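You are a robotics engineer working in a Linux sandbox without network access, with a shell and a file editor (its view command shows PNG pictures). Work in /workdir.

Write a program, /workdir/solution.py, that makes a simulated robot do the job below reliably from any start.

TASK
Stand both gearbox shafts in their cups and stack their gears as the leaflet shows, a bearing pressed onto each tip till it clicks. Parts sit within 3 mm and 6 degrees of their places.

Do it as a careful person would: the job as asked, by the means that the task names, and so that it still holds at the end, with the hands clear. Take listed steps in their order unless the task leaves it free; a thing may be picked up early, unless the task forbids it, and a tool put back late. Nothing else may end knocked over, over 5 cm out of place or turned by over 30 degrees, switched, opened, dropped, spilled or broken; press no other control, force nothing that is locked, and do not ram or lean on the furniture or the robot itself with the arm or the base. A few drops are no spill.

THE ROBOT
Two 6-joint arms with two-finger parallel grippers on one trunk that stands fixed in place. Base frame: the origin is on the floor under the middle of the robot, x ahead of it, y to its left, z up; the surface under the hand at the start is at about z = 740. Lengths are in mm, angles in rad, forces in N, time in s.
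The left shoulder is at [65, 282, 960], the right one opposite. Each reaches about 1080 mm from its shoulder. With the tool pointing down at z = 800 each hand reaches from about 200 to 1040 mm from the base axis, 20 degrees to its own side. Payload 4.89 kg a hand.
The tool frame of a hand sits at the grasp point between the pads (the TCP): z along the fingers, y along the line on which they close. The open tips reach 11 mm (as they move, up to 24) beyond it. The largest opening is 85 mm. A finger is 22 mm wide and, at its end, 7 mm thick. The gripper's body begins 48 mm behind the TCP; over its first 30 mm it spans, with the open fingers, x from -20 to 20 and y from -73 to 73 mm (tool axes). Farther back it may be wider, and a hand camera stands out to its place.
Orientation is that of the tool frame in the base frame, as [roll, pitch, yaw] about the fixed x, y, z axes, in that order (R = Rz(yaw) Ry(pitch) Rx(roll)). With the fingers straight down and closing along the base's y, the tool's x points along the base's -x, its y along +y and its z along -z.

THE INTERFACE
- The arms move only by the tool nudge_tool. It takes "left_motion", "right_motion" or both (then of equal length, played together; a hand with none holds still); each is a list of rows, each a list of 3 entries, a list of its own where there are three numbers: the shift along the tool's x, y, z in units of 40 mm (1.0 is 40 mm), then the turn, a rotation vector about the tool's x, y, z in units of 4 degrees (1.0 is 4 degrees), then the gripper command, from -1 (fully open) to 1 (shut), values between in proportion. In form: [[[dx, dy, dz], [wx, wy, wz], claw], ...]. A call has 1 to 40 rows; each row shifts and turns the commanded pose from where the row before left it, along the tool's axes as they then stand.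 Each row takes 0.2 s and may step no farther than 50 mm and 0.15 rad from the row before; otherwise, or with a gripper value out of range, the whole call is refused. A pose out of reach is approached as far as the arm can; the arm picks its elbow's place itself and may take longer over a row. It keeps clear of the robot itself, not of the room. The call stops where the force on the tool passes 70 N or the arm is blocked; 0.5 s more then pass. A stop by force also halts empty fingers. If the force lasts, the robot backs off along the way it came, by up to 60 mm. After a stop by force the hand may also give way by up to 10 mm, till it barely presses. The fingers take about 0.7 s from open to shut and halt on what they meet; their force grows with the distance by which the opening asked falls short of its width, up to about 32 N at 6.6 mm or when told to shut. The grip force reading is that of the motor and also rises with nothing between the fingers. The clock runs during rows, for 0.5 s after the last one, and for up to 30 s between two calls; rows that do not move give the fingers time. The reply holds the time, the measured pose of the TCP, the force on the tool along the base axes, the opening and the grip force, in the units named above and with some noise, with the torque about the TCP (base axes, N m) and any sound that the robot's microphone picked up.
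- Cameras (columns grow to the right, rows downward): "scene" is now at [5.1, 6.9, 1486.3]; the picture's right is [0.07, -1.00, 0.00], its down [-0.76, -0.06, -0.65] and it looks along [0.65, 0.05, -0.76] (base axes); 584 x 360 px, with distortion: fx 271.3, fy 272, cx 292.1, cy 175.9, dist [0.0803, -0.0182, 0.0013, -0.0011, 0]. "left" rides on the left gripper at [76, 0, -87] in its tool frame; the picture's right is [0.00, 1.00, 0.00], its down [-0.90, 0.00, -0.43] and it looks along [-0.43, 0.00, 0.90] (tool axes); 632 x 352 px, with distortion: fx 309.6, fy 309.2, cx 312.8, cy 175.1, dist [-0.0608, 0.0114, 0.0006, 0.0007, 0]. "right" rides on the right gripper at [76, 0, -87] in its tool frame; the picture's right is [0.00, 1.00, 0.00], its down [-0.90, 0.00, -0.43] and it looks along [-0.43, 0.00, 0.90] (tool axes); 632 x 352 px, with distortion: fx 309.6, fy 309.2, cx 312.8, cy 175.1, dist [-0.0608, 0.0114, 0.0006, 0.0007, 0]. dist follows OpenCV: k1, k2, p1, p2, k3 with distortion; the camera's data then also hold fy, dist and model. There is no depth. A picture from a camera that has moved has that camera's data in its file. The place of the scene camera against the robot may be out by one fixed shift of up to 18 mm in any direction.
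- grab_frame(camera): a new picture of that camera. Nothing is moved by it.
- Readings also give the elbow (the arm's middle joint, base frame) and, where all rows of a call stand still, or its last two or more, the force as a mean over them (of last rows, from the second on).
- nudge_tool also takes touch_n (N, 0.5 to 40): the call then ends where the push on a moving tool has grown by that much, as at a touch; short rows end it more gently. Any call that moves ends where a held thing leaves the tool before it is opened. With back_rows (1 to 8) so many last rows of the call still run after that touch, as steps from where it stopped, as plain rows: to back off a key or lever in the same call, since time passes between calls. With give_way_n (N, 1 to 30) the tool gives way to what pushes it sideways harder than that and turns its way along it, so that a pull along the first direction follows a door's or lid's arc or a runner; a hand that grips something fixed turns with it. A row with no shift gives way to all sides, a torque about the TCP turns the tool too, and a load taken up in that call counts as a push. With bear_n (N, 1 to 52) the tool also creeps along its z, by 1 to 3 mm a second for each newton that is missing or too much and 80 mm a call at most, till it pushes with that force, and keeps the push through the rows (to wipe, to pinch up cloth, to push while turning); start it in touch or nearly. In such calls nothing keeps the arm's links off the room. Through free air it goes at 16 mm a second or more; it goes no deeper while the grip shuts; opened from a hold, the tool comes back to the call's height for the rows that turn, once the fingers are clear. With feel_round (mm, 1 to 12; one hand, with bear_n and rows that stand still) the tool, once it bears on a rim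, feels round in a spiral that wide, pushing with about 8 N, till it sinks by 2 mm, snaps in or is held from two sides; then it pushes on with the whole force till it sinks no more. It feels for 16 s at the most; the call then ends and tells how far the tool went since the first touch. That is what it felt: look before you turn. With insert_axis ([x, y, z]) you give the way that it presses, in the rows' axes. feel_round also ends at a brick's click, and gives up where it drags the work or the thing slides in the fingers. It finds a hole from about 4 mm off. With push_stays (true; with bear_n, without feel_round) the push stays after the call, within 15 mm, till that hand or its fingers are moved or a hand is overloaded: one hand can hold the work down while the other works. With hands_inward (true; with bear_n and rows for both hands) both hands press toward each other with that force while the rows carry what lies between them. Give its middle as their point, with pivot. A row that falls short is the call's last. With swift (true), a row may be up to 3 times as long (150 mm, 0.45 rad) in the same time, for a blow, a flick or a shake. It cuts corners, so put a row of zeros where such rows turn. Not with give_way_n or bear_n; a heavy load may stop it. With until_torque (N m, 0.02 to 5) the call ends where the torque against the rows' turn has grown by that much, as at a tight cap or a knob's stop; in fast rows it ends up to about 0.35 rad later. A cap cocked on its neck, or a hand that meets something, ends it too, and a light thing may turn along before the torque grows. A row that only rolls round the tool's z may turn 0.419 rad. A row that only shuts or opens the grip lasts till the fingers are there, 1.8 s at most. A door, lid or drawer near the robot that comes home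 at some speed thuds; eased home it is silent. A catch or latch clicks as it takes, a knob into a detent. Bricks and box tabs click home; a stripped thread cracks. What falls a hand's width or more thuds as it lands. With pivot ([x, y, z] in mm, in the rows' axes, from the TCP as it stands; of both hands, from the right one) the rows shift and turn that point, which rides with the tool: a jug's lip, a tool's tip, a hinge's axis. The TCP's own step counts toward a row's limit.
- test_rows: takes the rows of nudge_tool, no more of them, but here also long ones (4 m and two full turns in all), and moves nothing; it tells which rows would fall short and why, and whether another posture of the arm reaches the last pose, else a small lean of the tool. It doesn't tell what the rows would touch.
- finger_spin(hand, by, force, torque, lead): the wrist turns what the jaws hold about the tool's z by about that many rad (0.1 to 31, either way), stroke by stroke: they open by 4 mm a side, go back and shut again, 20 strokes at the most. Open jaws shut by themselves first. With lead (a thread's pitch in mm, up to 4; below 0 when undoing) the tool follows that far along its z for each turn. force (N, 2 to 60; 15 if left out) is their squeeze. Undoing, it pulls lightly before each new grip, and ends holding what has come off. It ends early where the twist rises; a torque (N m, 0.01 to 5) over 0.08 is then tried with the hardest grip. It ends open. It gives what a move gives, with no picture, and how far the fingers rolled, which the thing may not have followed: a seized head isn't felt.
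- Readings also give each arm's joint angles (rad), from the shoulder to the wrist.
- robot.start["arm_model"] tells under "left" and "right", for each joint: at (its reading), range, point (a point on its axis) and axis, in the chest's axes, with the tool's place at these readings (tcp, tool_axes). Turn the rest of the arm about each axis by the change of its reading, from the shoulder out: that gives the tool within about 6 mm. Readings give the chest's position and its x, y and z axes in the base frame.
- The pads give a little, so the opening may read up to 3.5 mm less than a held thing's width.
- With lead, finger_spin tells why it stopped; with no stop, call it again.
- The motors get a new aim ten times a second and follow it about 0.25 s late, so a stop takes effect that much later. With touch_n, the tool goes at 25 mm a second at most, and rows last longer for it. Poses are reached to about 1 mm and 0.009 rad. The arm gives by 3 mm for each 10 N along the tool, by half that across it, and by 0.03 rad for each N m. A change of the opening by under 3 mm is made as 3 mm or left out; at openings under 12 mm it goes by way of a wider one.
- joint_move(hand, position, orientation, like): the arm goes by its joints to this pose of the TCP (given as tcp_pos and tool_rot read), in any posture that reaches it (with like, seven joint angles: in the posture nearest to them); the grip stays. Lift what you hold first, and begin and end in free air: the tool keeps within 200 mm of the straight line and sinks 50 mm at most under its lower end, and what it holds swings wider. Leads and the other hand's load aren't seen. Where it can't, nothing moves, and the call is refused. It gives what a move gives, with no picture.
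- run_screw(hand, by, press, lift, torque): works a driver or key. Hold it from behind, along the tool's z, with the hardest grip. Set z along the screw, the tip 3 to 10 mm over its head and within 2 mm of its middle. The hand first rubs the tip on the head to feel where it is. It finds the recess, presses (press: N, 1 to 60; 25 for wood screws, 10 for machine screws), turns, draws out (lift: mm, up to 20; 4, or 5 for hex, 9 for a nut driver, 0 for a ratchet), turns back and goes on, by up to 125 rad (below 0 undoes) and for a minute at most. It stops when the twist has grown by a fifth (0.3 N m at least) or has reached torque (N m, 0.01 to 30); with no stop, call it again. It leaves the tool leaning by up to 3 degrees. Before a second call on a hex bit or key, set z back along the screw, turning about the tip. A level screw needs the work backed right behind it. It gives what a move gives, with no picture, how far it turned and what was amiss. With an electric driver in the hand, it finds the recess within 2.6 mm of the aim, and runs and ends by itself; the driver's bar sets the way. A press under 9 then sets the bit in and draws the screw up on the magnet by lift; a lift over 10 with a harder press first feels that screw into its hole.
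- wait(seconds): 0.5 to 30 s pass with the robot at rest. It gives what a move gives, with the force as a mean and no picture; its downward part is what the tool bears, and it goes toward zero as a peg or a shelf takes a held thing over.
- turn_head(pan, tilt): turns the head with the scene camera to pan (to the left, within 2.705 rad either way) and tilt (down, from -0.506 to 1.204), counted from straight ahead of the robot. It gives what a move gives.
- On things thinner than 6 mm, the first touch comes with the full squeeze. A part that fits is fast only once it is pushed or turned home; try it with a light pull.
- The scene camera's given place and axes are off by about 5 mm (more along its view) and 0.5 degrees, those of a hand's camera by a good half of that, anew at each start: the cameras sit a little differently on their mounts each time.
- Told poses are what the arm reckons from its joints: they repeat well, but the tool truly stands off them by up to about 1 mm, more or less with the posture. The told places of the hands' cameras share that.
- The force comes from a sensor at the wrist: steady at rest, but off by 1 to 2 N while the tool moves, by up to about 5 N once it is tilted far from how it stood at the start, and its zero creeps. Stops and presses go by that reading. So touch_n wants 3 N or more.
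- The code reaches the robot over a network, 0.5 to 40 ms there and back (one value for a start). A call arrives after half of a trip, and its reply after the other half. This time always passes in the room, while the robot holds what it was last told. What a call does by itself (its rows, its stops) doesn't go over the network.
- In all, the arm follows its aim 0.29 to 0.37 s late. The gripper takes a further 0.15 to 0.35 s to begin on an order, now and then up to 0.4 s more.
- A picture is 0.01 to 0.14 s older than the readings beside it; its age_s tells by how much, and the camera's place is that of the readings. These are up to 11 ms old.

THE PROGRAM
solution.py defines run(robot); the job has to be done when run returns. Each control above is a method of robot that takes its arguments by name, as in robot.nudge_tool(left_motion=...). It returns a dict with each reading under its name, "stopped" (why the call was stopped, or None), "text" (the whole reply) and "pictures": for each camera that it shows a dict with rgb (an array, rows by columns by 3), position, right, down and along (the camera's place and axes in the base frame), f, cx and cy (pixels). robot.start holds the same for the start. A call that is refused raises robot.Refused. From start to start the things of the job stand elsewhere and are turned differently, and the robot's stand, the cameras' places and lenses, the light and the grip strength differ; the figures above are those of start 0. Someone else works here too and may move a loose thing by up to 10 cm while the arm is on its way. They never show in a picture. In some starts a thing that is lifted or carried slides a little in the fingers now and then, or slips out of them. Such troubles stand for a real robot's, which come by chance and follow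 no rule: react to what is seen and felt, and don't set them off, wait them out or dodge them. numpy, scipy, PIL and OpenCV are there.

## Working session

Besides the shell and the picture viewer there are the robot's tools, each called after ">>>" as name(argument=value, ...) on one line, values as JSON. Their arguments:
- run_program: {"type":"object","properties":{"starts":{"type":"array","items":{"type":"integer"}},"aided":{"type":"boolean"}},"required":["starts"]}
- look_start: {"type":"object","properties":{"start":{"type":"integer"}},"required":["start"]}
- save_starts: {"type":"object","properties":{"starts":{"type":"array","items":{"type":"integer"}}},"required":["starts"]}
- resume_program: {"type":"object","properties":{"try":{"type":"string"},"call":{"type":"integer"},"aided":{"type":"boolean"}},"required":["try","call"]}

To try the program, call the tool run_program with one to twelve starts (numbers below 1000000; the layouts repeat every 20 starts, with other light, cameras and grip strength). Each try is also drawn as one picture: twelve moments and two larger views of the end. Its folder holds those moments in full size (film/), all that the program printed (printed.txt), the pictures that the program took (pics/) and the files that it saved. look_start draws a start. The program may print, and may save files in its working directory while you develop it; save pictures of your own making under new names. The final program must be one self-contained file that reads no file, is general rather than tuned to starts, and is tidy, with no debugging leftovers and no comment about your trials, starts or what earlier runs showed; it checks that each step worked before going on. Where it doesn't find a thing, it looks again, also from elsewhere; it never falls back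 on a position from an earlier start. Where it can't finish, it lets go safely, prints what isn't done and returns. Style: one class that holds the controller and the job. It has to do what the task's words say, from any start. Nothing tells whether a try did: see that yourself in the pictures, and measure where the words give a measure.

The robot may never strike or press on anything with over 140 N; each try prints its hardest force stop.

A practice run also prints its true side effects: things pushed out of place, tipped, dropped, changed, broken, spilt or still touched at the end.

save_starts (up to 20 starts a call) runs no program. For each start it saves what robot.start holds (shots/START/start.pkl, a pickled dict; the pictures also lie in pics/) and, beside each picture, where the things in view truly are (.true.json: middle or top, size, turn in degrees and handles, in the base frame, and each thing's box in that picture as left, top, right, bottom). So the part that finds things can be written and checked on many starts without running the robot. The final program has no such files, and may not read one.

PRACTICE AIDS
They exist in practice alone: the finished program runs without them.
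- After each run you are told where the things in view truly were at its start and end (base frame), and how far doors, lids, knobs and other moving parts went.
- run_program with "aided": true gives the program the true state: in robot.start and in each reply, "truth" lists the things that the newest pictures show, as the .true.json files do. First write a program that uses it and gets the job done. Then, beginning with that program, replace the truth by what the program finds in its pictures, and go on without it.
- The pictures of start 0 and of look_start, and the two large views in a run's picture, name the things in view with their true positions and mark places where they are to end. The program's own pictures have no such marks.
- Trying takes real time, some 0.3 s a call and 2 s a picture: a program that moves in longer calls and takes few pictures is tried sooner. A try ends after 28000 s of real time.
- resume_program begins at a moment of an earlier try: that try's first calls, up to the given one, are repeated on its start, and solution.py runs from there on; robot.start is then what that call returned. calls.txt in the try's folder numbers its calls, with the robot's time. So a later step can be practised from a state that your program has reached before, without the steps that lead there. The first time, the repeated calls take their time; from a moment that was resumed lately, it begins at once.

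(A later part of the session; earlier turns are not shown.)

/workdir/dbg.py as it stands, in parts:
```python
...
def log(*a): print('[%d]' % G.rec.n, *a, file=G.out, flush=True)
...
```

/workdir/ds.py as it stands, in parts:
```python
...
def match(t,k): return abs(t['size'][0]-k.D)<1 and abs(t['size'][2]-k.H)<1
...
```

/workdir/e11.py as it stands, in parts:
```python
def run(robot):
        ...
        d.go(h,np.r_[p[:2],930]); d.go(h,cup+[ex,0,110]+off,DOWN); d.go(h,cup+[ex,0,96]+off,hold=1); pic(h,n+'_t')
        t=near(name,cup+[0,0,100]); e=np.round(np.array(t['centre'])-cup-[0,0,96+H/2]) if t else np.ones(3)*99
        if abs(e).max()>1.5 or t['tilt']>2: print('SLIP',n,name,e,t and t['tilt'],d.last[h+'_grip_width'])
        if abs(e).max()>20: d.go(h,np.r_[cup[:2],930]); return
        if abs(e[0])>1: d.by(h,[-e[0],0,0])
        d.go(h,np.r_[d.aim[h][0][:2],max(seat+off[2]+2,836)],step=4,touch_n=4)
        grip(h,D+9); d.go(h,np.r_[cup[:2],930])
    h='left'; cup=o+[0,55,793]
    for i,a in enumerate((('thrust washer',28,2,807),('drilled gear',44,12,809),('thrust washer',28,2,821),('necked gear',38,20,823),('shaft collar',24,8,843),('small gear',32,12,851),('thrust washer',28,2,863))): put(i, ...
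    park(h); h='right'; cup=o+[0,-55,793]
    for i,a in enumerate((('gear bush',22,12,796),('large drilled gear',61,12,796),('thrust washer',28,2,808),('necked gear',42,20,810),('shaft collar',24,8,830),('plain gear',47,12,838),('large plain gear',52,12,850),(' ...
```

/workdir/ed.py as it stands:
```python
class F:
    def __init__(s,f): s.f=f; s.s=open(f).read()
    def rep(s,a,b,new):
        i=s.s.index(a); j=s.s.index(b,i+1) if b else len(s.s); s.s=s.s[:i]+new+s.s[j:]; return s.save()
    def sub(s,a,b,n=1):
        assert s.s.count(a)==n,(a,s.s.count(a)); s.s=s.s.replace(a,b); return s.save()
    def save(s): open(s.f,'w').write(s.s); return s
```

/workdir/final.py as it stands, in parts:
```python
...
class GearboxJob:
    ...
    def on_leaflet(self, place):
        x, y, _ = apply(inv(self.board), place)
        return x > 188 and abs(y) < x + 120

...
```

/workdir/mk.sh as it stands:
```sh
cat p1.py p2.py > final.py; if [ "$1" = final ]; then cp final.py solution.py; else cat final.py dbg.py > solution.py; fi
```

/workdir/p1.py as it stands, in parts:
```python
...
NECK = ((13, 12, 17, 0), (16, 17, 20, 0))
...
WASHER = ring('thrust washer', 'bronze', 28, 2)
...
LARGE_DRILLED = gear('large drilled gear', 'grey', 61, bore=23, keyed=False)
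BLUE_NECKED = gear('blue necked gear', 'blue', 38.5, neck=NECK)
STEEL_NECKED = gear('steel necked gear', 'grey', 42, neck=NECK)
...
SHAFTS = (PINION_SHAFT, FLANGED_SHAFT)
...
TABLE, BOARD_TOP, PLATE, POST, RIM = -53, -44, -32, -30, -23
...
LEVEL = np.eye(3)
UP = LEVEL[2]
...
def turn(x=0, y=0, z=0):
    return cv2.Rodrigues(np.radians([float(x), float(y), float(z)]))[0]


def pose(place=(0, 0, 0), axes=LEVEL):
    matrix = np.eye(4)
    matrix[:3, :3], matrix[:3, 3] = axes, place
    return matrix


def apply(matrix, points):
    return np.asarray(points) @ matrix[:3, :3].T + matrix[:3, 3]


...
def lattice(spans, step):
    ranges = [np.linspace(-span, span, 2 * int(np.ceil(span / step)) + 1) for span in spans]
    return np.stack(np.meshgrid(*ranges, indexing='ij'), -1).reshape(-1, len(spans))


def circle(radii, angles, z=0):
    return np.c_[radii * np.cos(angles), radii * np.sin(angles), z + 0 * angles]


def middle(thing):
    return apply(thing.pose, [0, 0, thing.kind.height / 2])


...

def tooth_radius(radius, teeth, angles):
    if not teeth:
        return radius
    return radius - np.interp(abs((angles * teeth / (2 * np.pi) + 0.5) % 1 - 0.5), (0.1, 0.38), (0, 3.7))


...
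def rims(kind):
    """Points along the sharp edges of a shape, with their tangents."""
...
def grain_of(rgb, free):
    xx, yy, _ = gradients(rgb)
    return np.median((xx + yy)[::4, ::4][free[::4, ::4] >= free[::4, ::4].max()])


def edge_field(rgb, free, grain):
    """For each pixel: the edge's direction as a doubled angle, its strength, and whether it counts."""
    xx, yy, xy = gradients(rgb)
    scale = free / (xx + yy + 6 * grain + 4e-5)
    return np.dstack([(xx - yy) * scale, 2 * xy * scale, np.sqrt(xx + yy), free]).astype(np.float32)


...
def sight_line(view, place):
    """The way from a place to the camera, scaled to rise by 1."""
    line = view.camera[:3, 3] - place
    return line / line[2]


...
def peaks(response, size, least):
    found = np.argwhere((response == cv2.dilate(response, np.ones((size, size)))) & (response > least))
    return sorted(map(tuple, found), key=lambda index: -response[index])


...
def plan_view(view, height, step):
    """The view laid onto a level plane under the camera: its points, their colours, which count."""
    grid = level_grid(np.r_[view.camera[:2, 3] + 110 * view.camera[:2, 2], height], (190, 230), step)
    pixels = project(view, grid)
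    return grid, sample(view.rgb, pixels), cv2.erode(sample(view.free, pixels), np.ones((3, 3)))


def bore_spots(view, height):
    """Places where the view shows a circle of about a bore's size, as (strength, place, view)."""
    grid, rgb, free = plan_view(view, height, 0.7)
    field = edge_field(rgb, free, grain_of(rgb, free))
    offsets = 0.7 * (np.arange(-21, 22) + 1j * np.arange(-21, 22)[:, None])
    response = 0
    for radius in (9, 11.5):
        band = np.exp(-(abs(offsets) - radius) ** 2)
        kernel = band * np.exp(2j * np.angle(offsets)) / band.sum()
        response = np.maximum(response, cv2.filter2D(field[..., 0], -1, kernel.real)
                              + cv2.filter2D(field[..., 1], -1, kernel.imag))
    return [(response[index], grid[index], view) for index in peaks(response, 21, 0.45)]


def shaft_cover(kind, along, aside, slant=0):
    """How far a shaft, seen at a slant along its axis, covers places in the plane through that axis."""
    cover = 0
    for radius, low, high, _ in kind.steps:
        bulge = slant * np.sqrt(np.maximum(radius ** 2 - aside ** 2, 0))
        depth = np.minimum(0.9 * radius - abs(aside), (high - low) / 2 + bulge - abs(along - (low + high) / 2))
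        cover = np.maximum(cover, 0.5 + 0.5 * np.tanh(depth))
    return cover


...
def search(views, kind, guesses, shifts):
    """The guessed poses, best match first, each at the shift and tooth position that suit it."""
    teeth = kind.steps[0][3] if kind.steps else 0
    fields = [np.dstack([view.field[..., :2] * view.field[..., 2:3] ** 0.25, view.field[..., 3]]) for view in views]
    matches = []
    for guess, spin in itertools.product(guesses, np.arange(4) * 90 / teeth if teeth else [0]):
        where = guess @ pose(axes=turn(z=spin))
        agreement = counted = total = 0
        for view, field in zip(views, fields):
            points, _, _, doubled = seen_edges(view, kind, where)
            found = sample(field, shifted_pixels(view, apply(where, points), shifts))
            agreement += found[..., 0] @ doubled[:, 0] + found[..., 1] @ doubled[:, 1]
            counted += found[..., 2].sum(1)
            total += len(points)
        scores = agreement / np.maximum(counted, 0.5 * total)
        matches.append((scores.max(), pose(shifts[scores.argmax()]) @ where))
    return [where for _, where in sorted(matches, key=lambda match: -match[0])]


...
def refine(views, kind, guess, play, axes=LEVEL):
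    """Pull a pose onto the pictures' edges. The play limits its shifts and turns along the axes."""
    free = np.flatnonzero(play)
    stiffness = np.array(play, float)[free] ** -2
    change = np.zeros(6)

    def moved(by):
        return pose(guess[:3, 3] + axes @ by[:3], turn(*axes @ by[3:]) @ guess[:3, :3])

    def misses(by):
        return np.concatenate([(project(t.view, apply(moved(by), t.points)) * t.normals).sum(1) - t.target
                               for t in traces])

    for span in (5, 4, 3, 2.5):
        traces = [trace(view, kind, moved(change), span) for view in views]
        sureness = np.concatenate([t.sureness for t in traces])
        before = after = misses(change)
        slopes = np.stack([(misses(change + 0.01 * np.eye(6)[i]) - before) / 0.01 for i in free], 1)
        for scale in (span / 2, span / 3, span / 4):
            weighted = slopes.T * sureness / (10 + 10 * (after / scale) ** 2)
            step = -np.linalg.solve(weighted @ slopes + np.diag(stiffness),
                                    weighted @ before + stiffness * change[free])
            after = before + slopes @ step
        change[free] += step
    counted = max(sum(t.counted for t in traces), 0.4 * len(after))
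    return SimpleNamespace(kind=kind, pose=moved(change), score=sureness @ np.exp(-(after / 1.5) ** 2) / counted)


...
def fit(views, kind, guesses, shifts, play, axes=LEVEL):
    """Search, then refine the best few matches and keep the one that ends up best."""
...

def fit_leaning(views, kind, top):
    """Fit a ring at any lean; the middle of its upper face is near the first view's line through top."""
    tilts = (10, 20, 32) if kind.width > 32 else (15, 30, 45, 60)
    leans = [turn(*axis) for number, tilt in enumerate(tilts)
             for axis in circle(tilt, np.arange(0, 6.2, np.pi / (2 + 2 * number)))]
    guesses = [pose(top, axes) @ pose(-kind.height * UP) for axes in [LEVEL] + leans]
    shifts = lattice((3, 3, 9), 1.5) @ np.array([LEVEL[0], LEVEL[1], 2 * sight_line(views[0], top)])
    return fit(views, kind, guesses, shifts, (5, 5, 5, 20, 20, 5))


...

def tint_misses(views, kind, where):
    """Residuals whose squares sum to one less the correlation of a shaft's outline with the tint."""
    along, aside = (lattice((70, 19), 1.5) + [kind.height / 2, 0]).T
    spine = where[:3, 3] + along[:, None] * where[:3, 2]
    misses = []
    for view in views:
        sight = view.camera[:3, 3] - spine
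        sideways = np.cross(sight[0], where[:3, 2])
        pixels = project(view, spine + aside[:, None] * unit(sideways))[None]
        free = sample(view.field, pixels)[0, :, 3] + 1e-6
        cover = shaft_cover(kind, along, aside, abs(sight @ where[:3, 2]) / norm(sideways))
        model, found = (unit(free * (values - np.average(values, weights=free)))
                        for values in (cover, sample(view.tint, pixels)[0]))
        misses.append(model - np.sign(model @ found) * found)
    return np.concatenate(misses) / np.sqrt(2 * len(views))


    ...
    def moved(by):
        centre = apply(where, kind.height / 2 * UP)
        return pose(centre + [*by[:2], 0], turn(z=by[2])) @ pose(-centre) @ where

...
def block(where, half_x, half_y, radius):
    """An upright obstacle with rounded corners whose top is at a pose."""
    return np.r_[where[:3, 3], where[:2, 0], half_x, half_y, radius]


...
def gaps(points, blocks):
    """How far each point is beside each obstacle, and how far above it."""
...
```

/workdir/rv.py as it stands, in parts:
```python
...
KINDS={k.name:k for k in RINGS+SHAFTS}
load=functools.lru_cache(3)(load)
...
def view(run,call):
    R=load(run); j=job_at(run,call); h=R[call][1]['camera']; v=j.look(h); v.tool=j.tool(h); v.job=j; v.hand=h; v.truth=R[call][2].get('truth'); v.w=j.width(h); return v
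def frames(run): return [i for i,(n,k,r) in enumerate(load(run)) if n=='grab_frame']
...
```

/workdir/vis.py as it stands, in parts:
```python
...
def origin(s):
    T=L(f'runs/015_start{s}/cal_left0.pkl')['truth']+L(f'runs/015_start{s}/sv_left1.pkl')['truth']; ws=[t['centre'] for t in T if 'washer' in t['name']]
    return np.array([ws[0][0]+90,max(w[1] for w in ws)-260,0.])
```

```bash
cd /workdir && python - <<'E'
from ed import F
f=F('p1.py')
f.rep("def bore_spots(view, height):","def shaft_cover",'''def ring_spots(view, height):
    """Places where the view shows a circle of about a bore's size, or else a knot of edges."""
    grid, rgb, free = plan_view(view, height, 0.7)
    field = edge_field(rgb, free, grain_of(rgb, free))
    offsets = 0.7 * (np.arange(-21, 22) + 1j * np.arange(-21, 22)[:, None])
    bores = 0
    for radius in (9, 11.5):
        band = np.exp(-(abs(offsets) - radius) ** 2)
        kernel = band * np.exp(2j * np.angle(offsets)) / band.sum()
        bores = np.maximum(bores, cv2.filter2D(field[..., 0], -1, kernel.real)
                           + cv2.filter2D(field[..., 1], -1, kernel.imag))
    edges = field[..., :2] * field[..., 2:3] ** 0.5
    knots = cv2.GaussianBlur(norm(edges, axis=2), (0, 0), 12) - norm(cv2.GaussianBlur(edges, (0, 0), 12), axis=2)
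    return [SimpleNamespace(view=view, place=grid[index].copy(), strength=response[index], bore=response is bores)
            for response, least in ((bores, 0.45), (knots, 0.015)) for index in peaks(response, 21, least)]


''')
f.sub('''    return SimpleNamespace(kind=kind, pose=moved(change), score=sureness @ np.exp(-(after / 1.5) ** 2) / counted)''',
'''    return SimpleNamespace(kind=kind, pose=moved(change), score=sureness @ np.exp(-(after / 1.5) ** 2) / counted)''')
f.sub("    counted = max(sum(t.counted for t in traces), 0.4 * len(after))\n","    counted = max(sum(t.counted for t in traces), 0.4 * len(after)) * (0.6 if teeth_of(kind) else 1)\n")
f.sub("    teeth = kind.steps[0][3] if kind.steps else 0\n","    teeth = teeth_of(kind)\n")
f.sub('''def tooth_radius(''','''def teeth_of(kind):
    return kind.steps[0][3] if kind.steps else 0


def tooth_radius(''')
f.rep("def fit_leaning(views","def tint_misses",'''def clearance(kind, where, floors):
    """How far a shape is above the floors that lie well under it."""
    beside, above = gaps(apply(where, rims(kind)[0]), floors)
    return above[beside < -6].min()


def attitudes(kind, tilts):
    """The ways in which a ring can lie at the given tilts."""
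    faces = (LEVEL, turn(x=180)) if kind.steps[1:] == NECK else (LEVEL,)
    return [turn(*axis) @ face for face in faces for tilt in tilts
            for axis in circle(tilt, np.arange(0, 6.2 if tilt < 90 else 3.1, 0.25 / np.sin(np.radians(tilt + 2))))]


def fit_ring(views, kind, spot, floors, tilts=(0,)):
    """Fit a ring at one of some tilts to a spot, which is its upper face if it is a bore, else its middle."""
    line, guesses = sight_line(spot.view, spot.place), []
    for axes in attitudes(kind, tilts):
        where = pose(spot.place, axes) @ pose(-kind.height / 2 * (1 + spot.bore * np.sign(axes[2, 2])) * UP)
        for _ in range(2):
            where = pose(-clearance(kind, where, floors) * line) @ where
        guesses.append(where)
    span, play = 3 if spot.bore else 7.5, 20 * any(tilts)
    shifts = (lattice((span, span, 4.5), 1.5) + 4.5 * UP) @ np.array([LEVEL[0], LEVEL[1], 1.6 * line])
    thing = fit(views, kind, guesses, shifts, (5, 5, 5, play, play, 5))
    gap = clearance(kind, thing.pose, floors)
    thing.score *= (gap > -4) * (0.9 if gap > 4 and kind is not WASHER else 1)
    return thing


''')
E
cat > dd.py <<'E'
from rv import *
import time
RUNS=[f'019_start{s}' for s in (22,24,25,26,27,28,29,32,33,34,38)]
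def kind_of(t):
    n=t['name']
    if n=='necked gear': return BLUE_NECKED if t['size'][0]<40 else STEEL_NECKED
    return KINDS.get({'shaft collar':'collar','gear bush':'bush','shaft bearing':'bearing'}.get(n,n))
def floors_of(j): return np.array([block(j.board@pose((27,0,TABLE)),2000,2000,0),block(j.board@pose((27,0,BOARD_TOP)),152,390,0),block(j.stand@pose(PLATE*UP),55,100,0)])
def survey_calls(r):
    n=int(re.findall(r'\[(\d+)\] SURVEY',open(f'runs/{r}/log.txt').read())[0]); return [c for c in frames(r) if c>n]
def truths(r):
    out=[]
    for c in survey_calls(r)[::-1]:
        for t in load(r)[c][2]['truth']:
            if kind_of(t) and all(norm(np.subtract(t['centre'],o['centre']))>3 or o['name']!=t['name'] for o in out): out.append(t)
    return out
def closes(r):
    fr=frames(r); T_=truths(r)
    for n,c in re.findall(r'\[(\d+)\] CLOSE .*\[(.*)\]',open(f'runs/{r}/log.txt').read()):
        i=fr.index(int(n)); c=np.array(c.split(),float); yield min(T_,key=lambda t:norm(t['centre']-c)),fr[i-1:i+1]
E
cat > t.py <<'E'
from dd import *
from vis import origin
print(max((round(np.hypot(origin(s)[0]-60,abs(origin(s)[1])+475)),s) for s in range(20)))
for r in RUNS:
    vs=[view(r,c) for c in survey_calls(r)[:12]]; sp=[s for v in vs for s in ring_spots(v,757)]; out=[]; T_=truths(r)
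    def d(s,t): return norm((s.place+(t['centre'][2]-757)*sight_line(s.view,s.place)-t['centre']))
    for t in T_:
        if kind_of(t) in SHAFTS: continue
        b=max([s.strength for s in sp if s.bore and d(s,t)<9],default=0); k=max([(s.strength,d(s,t)) for s in sp if not s.bore and d(s,t)<10],default=(0,0))
        if b<0.6 or 40<t['tilt']<140: out.append('%s/%d b%.2f k%.3f d%.0f'%(t['name'][:9],t['tilt'],b,*k))
    j=vs[0].job; fa=[s for s in sp if not j.on_leaflet(s.place) and min(d(s,t)-kind_of(t).width/2-50*(kind_of(t) in SHAFTS) for t in T_)>8]
    print(r[-2:],'; '.join(out),'| false b',sum(s.bore for s in fa),'k',[sum(1 for s in fa if not s.bore and s.strength>x) for x in (.015,.03,.05)])
E
sh mk.sh; python t.py
```

```text
Traceback (most recent call last):
  File "/workdir/t.py", line 3, in <module>
    print(max((round(np.hypot(origin(s)[0]-60,abs(origin(s)[1])+475)),s) for s in range(20)))
          ~~~^^^^^^^^^^^^^^^^^^^^^^^^^^^^^^^^^^^^^^^^^^^^^^^^^^^^^^^^^^^^^^^^^^^^^^^^^^^^^^^
  File "/workdir/t.py", line 3, in <genexpr>
    print(max((round(np.hypot(origin(s)[0]-60,abs(origin(s)[1])+475)),s) for s in range(20)))
                              ~~~~~~^^^
  File "/workdir/vis.py", line 130, in origin
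    T=L(f'runs/015_start{s}/cal_left0.pkl')['truth']+L(f'runs/015_start{s}/sv_left1.pkl')['truth']; ws=[t['centre'] for t in T if 'washer' in t['name']]
      ~^^^^^^^^^^^^^^^^^^^^^^^^^^^^^^^^^^^^
  File "/workdir/u.py", line 2, in L
    def L(p): return pickle.load(open(p,'rb'))
                                 ~~~~^^^^^^^^
FileNotFoundError: [Errno 2] No such file or directory: 'runs/015_start0/cal_left0.pkl'
```

```bash
cd /workdir && python - <<'E'
import json,glob,numpy as np
o=[]
for s in range(20):
    T=json.load(open(glob.glob(f'shots/{s}/**/*scene*.true.json',recursive=True)[0])); T=T if isinstance(T,list) else T.get('things',T)
    c=[t for t in T if t['name']=='flanged shaft'][0]['centre']; x,y=c[0]-131,c[1]+82; o.append((s,x,y,round(np.hypot(x-60,abs(y)+475))))
print(o)
E
sed -i '2,3d' t.py; python t.py
```

```text
[(0, 635.0, 30.0, 765), (1, 735.0, -20.0, 837), (2, 635.0, -20.0, 759), (3, 735.0, 80.0, 874), (4, 635.0, -20.0, 759), (5, 635.0, -20.0, 759), (6, 585.0, -120.0, 794), (7, 585.0, -20.0, 722), (8, 635.0, 30.0, 765), (9, 685.0, 80.0, 836), (10, 685.0, 30.0, 804), (11, 685.0, -70.0, 829), (12, 585.0, -120.0, 794), (13, 585.0, 80.0, 764), (14, 635.0, 30.0, 765), (15, 585.0, -70.0, 757), (16, 635.0, -120.0, 827), (17, 685.0, 30.0, 804), (18, 685.0, -119.0, 862), (19, 635.0, 30.0, 765)]
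22 shaft col/45 b0.94 k0.240 d3; large dri/0 b0.00 k0.276 d3 | false b 27 k [159, 94, 66]
24 drilled g/158 b0.57 k0.219 d10; thrust wa/136 b0.70 k0.261 d8 | false b 20 k [150, 87, 63]
25 thrust wa/43 b0.83 k0.193 d9; small gea/90 b0.56 k0.278 d9; large pla/0 b0.00 k0.391 d6 | false b 22 k [144, 90, 61]
26 thrust wa/0 b0.00 k0.000 d0; small gea/44 b0.55 k0.256 d5; gear bush/90 b0.56 k0.167 d2 | false b 32 k [173, 106, 79]
27 drilled g/180 b0.00 k0.000 d0; small gea/42 b0.58 k0.208 d2; thrust wa/0 b0.00 k0.230 d10 | false b 25 k [148, 85, 61]
28 thrust wa/0 b0.00 k0.000 d0; thrust wa/90 b0.00 k0.000 d0 | false b 24 k [157, 90, 61]
29 large pla/21 b0.53 k0.000 d0; thrust wa/180 b0.56 k0.000 d0 | false b 22 k [121, 92, 61]
32 thrust wa/54 b0.00 k0.000 d0; thrust wa/43 b0.82 k0.196 d8 | false b 25 k [150, 101, 73]
33 thrust wa/32 b0.00 k0.000 d0; plain gea/163 b0.51 k0.159 d3 | false b 30 k [172, 108, 73]
34 thrust wa/0 b0.55 k0.236 d7; necked ge/107 b0.53 k0.236 d3; plain gea/29 b0.00 k0.235 d4 | false b 33 k [174, 111, 74]
38  | false b 29 k [149, 98, 61]
```

```bash
cd /workdir && cat > st.py <<'E'
import sys,re,collections,numpy as np
np.set_printoptions(precision=2,suppress=True)
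S=collections.defaultdict(list); E=collections.defaultdict(list); X=collections.defaultdict(list); I=collections.defaultdict(list)
for d in sys.argv[1:]:
    for b in re.split(r'(?=\[\d+\] =====)',open(d+'/log.txt').read())[1:]:
        name=re.match(r'\[\d+\] ===== \d+ (.*) t ',b)[1]; last=b[b.rfind('] pick '):]
        hs=re.findall(r'feel left \S+ h (\S+)',last)
        if hs: S[name].append('/'.join(hs))
        m=re.search(r'follow_load.*err\[(.*?)\]',last)
        if m: E[name].append(np.array(m[1].split(),float))
        X[name]+=[float(x) for x in re.findall(r'excess .* -> (\S+)',last)]
        I[name]+=[float(x) for x in re.findall(r'inspect_\w+ .* -> \(<.*? s(\d\.\d+)',b)]
for n in X: print(n,len(E[n]),'err',np.median(E[n],0),np.std(E[n],0),'insp %.2f-%.2f'%(min(I[n]),max(I[n])),'exc',np.percentile(X[n],(0,50,100)),'|',' '.join(S[n]))
E
python st.py runs/018_start{0,10,11,16} runs/017_start1
```

```text
pinion shaft 5 err [-1.  -0.2  0.8] [0.2  0.16 0.44] insp 0.44-0.47 exc [-0.7 -0.6 -0.5] | -25.0 -25.1
flanged shaft 5 err [-0.7  0.   0. ] [0.22 0.28 0.32] insp 0.57-0.69 exc [-0.8 -0.6 -0.4] | -26.9
thrust washer 20 err [0.15 0.   0.05] [0.54 0.49 0.51] insp 0.73-0.89 exc [-1.2  -0.05  0.7 ] | 72.1/71.8/71.6 24.3
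drilled gear 5 err [ 0.1  0.  -0.2] [0.55 0.57 0.32] insp 0.37-0.48 exc [-1.  -0.2 -0.1] | 71.1
blue necked gear 5 err [ 0.8  0.1 -0.5] [0.71 0.28 0.66] insp 0.43-0.47 exc [-1.3  -0.25 42.1 ] | 71.4/68.9/70.7/70.8 70.9/66.9/68.6/71.0 70.0/70.1/69.2/69.4 69.5/66.8/69.8/69.6 70.3/70.7/70.1/70.3
collar 9 err [ 0.8  0.  -0.4] [0.78 0.4  1.07] insp 0.22-0.84 exc [-1.3 -0.2  0. ] | 41.6 72.1/72.8/55.0 41.7 53.5
small gear 5 err [0.2 0.  0.1] [0.37 0.65 0.82] insp 0.46-0.56 exc [-1.2  -0.05 13.8 ] | 71.5 71.0/67.6/68.9/71.1 70.4 71.7 70.9
bush 5 err [ 1.2  0.3 -2.2] [0.46 0.25 1.08] insp 0.39-0.84 exc [0. 0. 0.] | 69.0 69.2/69.0/68.8 18.1 69.4
large drilled gear 5 err [ 0.1  0.4 -0.1] [0.46 0.37 0.3 ] insp 0.42-0.63 exc [0. 0. 0.] | 23.3
steel necked gear 5 err [ 0.3  0.1 -0.1] [0.5  0.19 0.47] insp 0.34-0.50 exc [-0.4 -0.2 54.1] | 70.1/67.3/68.8/70.3 71.6/71.0/71.3/66.9 70.0/68.9/70.4/66.4 70.7/71.0/70.6/68.3 67.8/69.1
plain gear 4 err [ 0.1  0.3 -0.4] [0.37 0.6  0.46] insp 0.26-0.44 exc [-0.3  -0.15  0.2 ] | 67.8 71.0 67.4/68.9
large plain gear 4 err [-0.1  0.2 -0.1] [0.17 0.33 0.7 ] insp 0.26-0.43 exc [-0.4  -0.25  0.  ] | 68.1/70.0 69.4 71.1 71.1
bearing 0 err nan nan insp 0.60-0.86 exc [-0.4  0.9  2.1] | 85.1/85.6/85.3
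numpy/_core/fromnumeric.py:3860: RuntimeWarning: Mean of empty slice.
  return _methods._mean(a, axis=axis, dtype=dtype,
numpy/_core/_methods.py:144: RuntimeWarning: invalid value encountered in scalar divide
  ret = ret.dtype.type(ret / rcount)
numpy/_core/_methods.py:222: RuntimeWarning: Degrees of freedom <= 0 for slice
  ret = _var(a, axis=axis, dtype=dtype, out=out, ddof=ddof,
numpy/_core/_methods.py:180: RuntimeWarning: invalid value encountered in divide
  arrmean = um.true_divide(arrmean, div, out=arrmean,
numpy/_core/_methods.py:214: RuntimeWarning: invalid value encountered in scalar divide
  ret = ret.dtype.type(ret / rcount)
```

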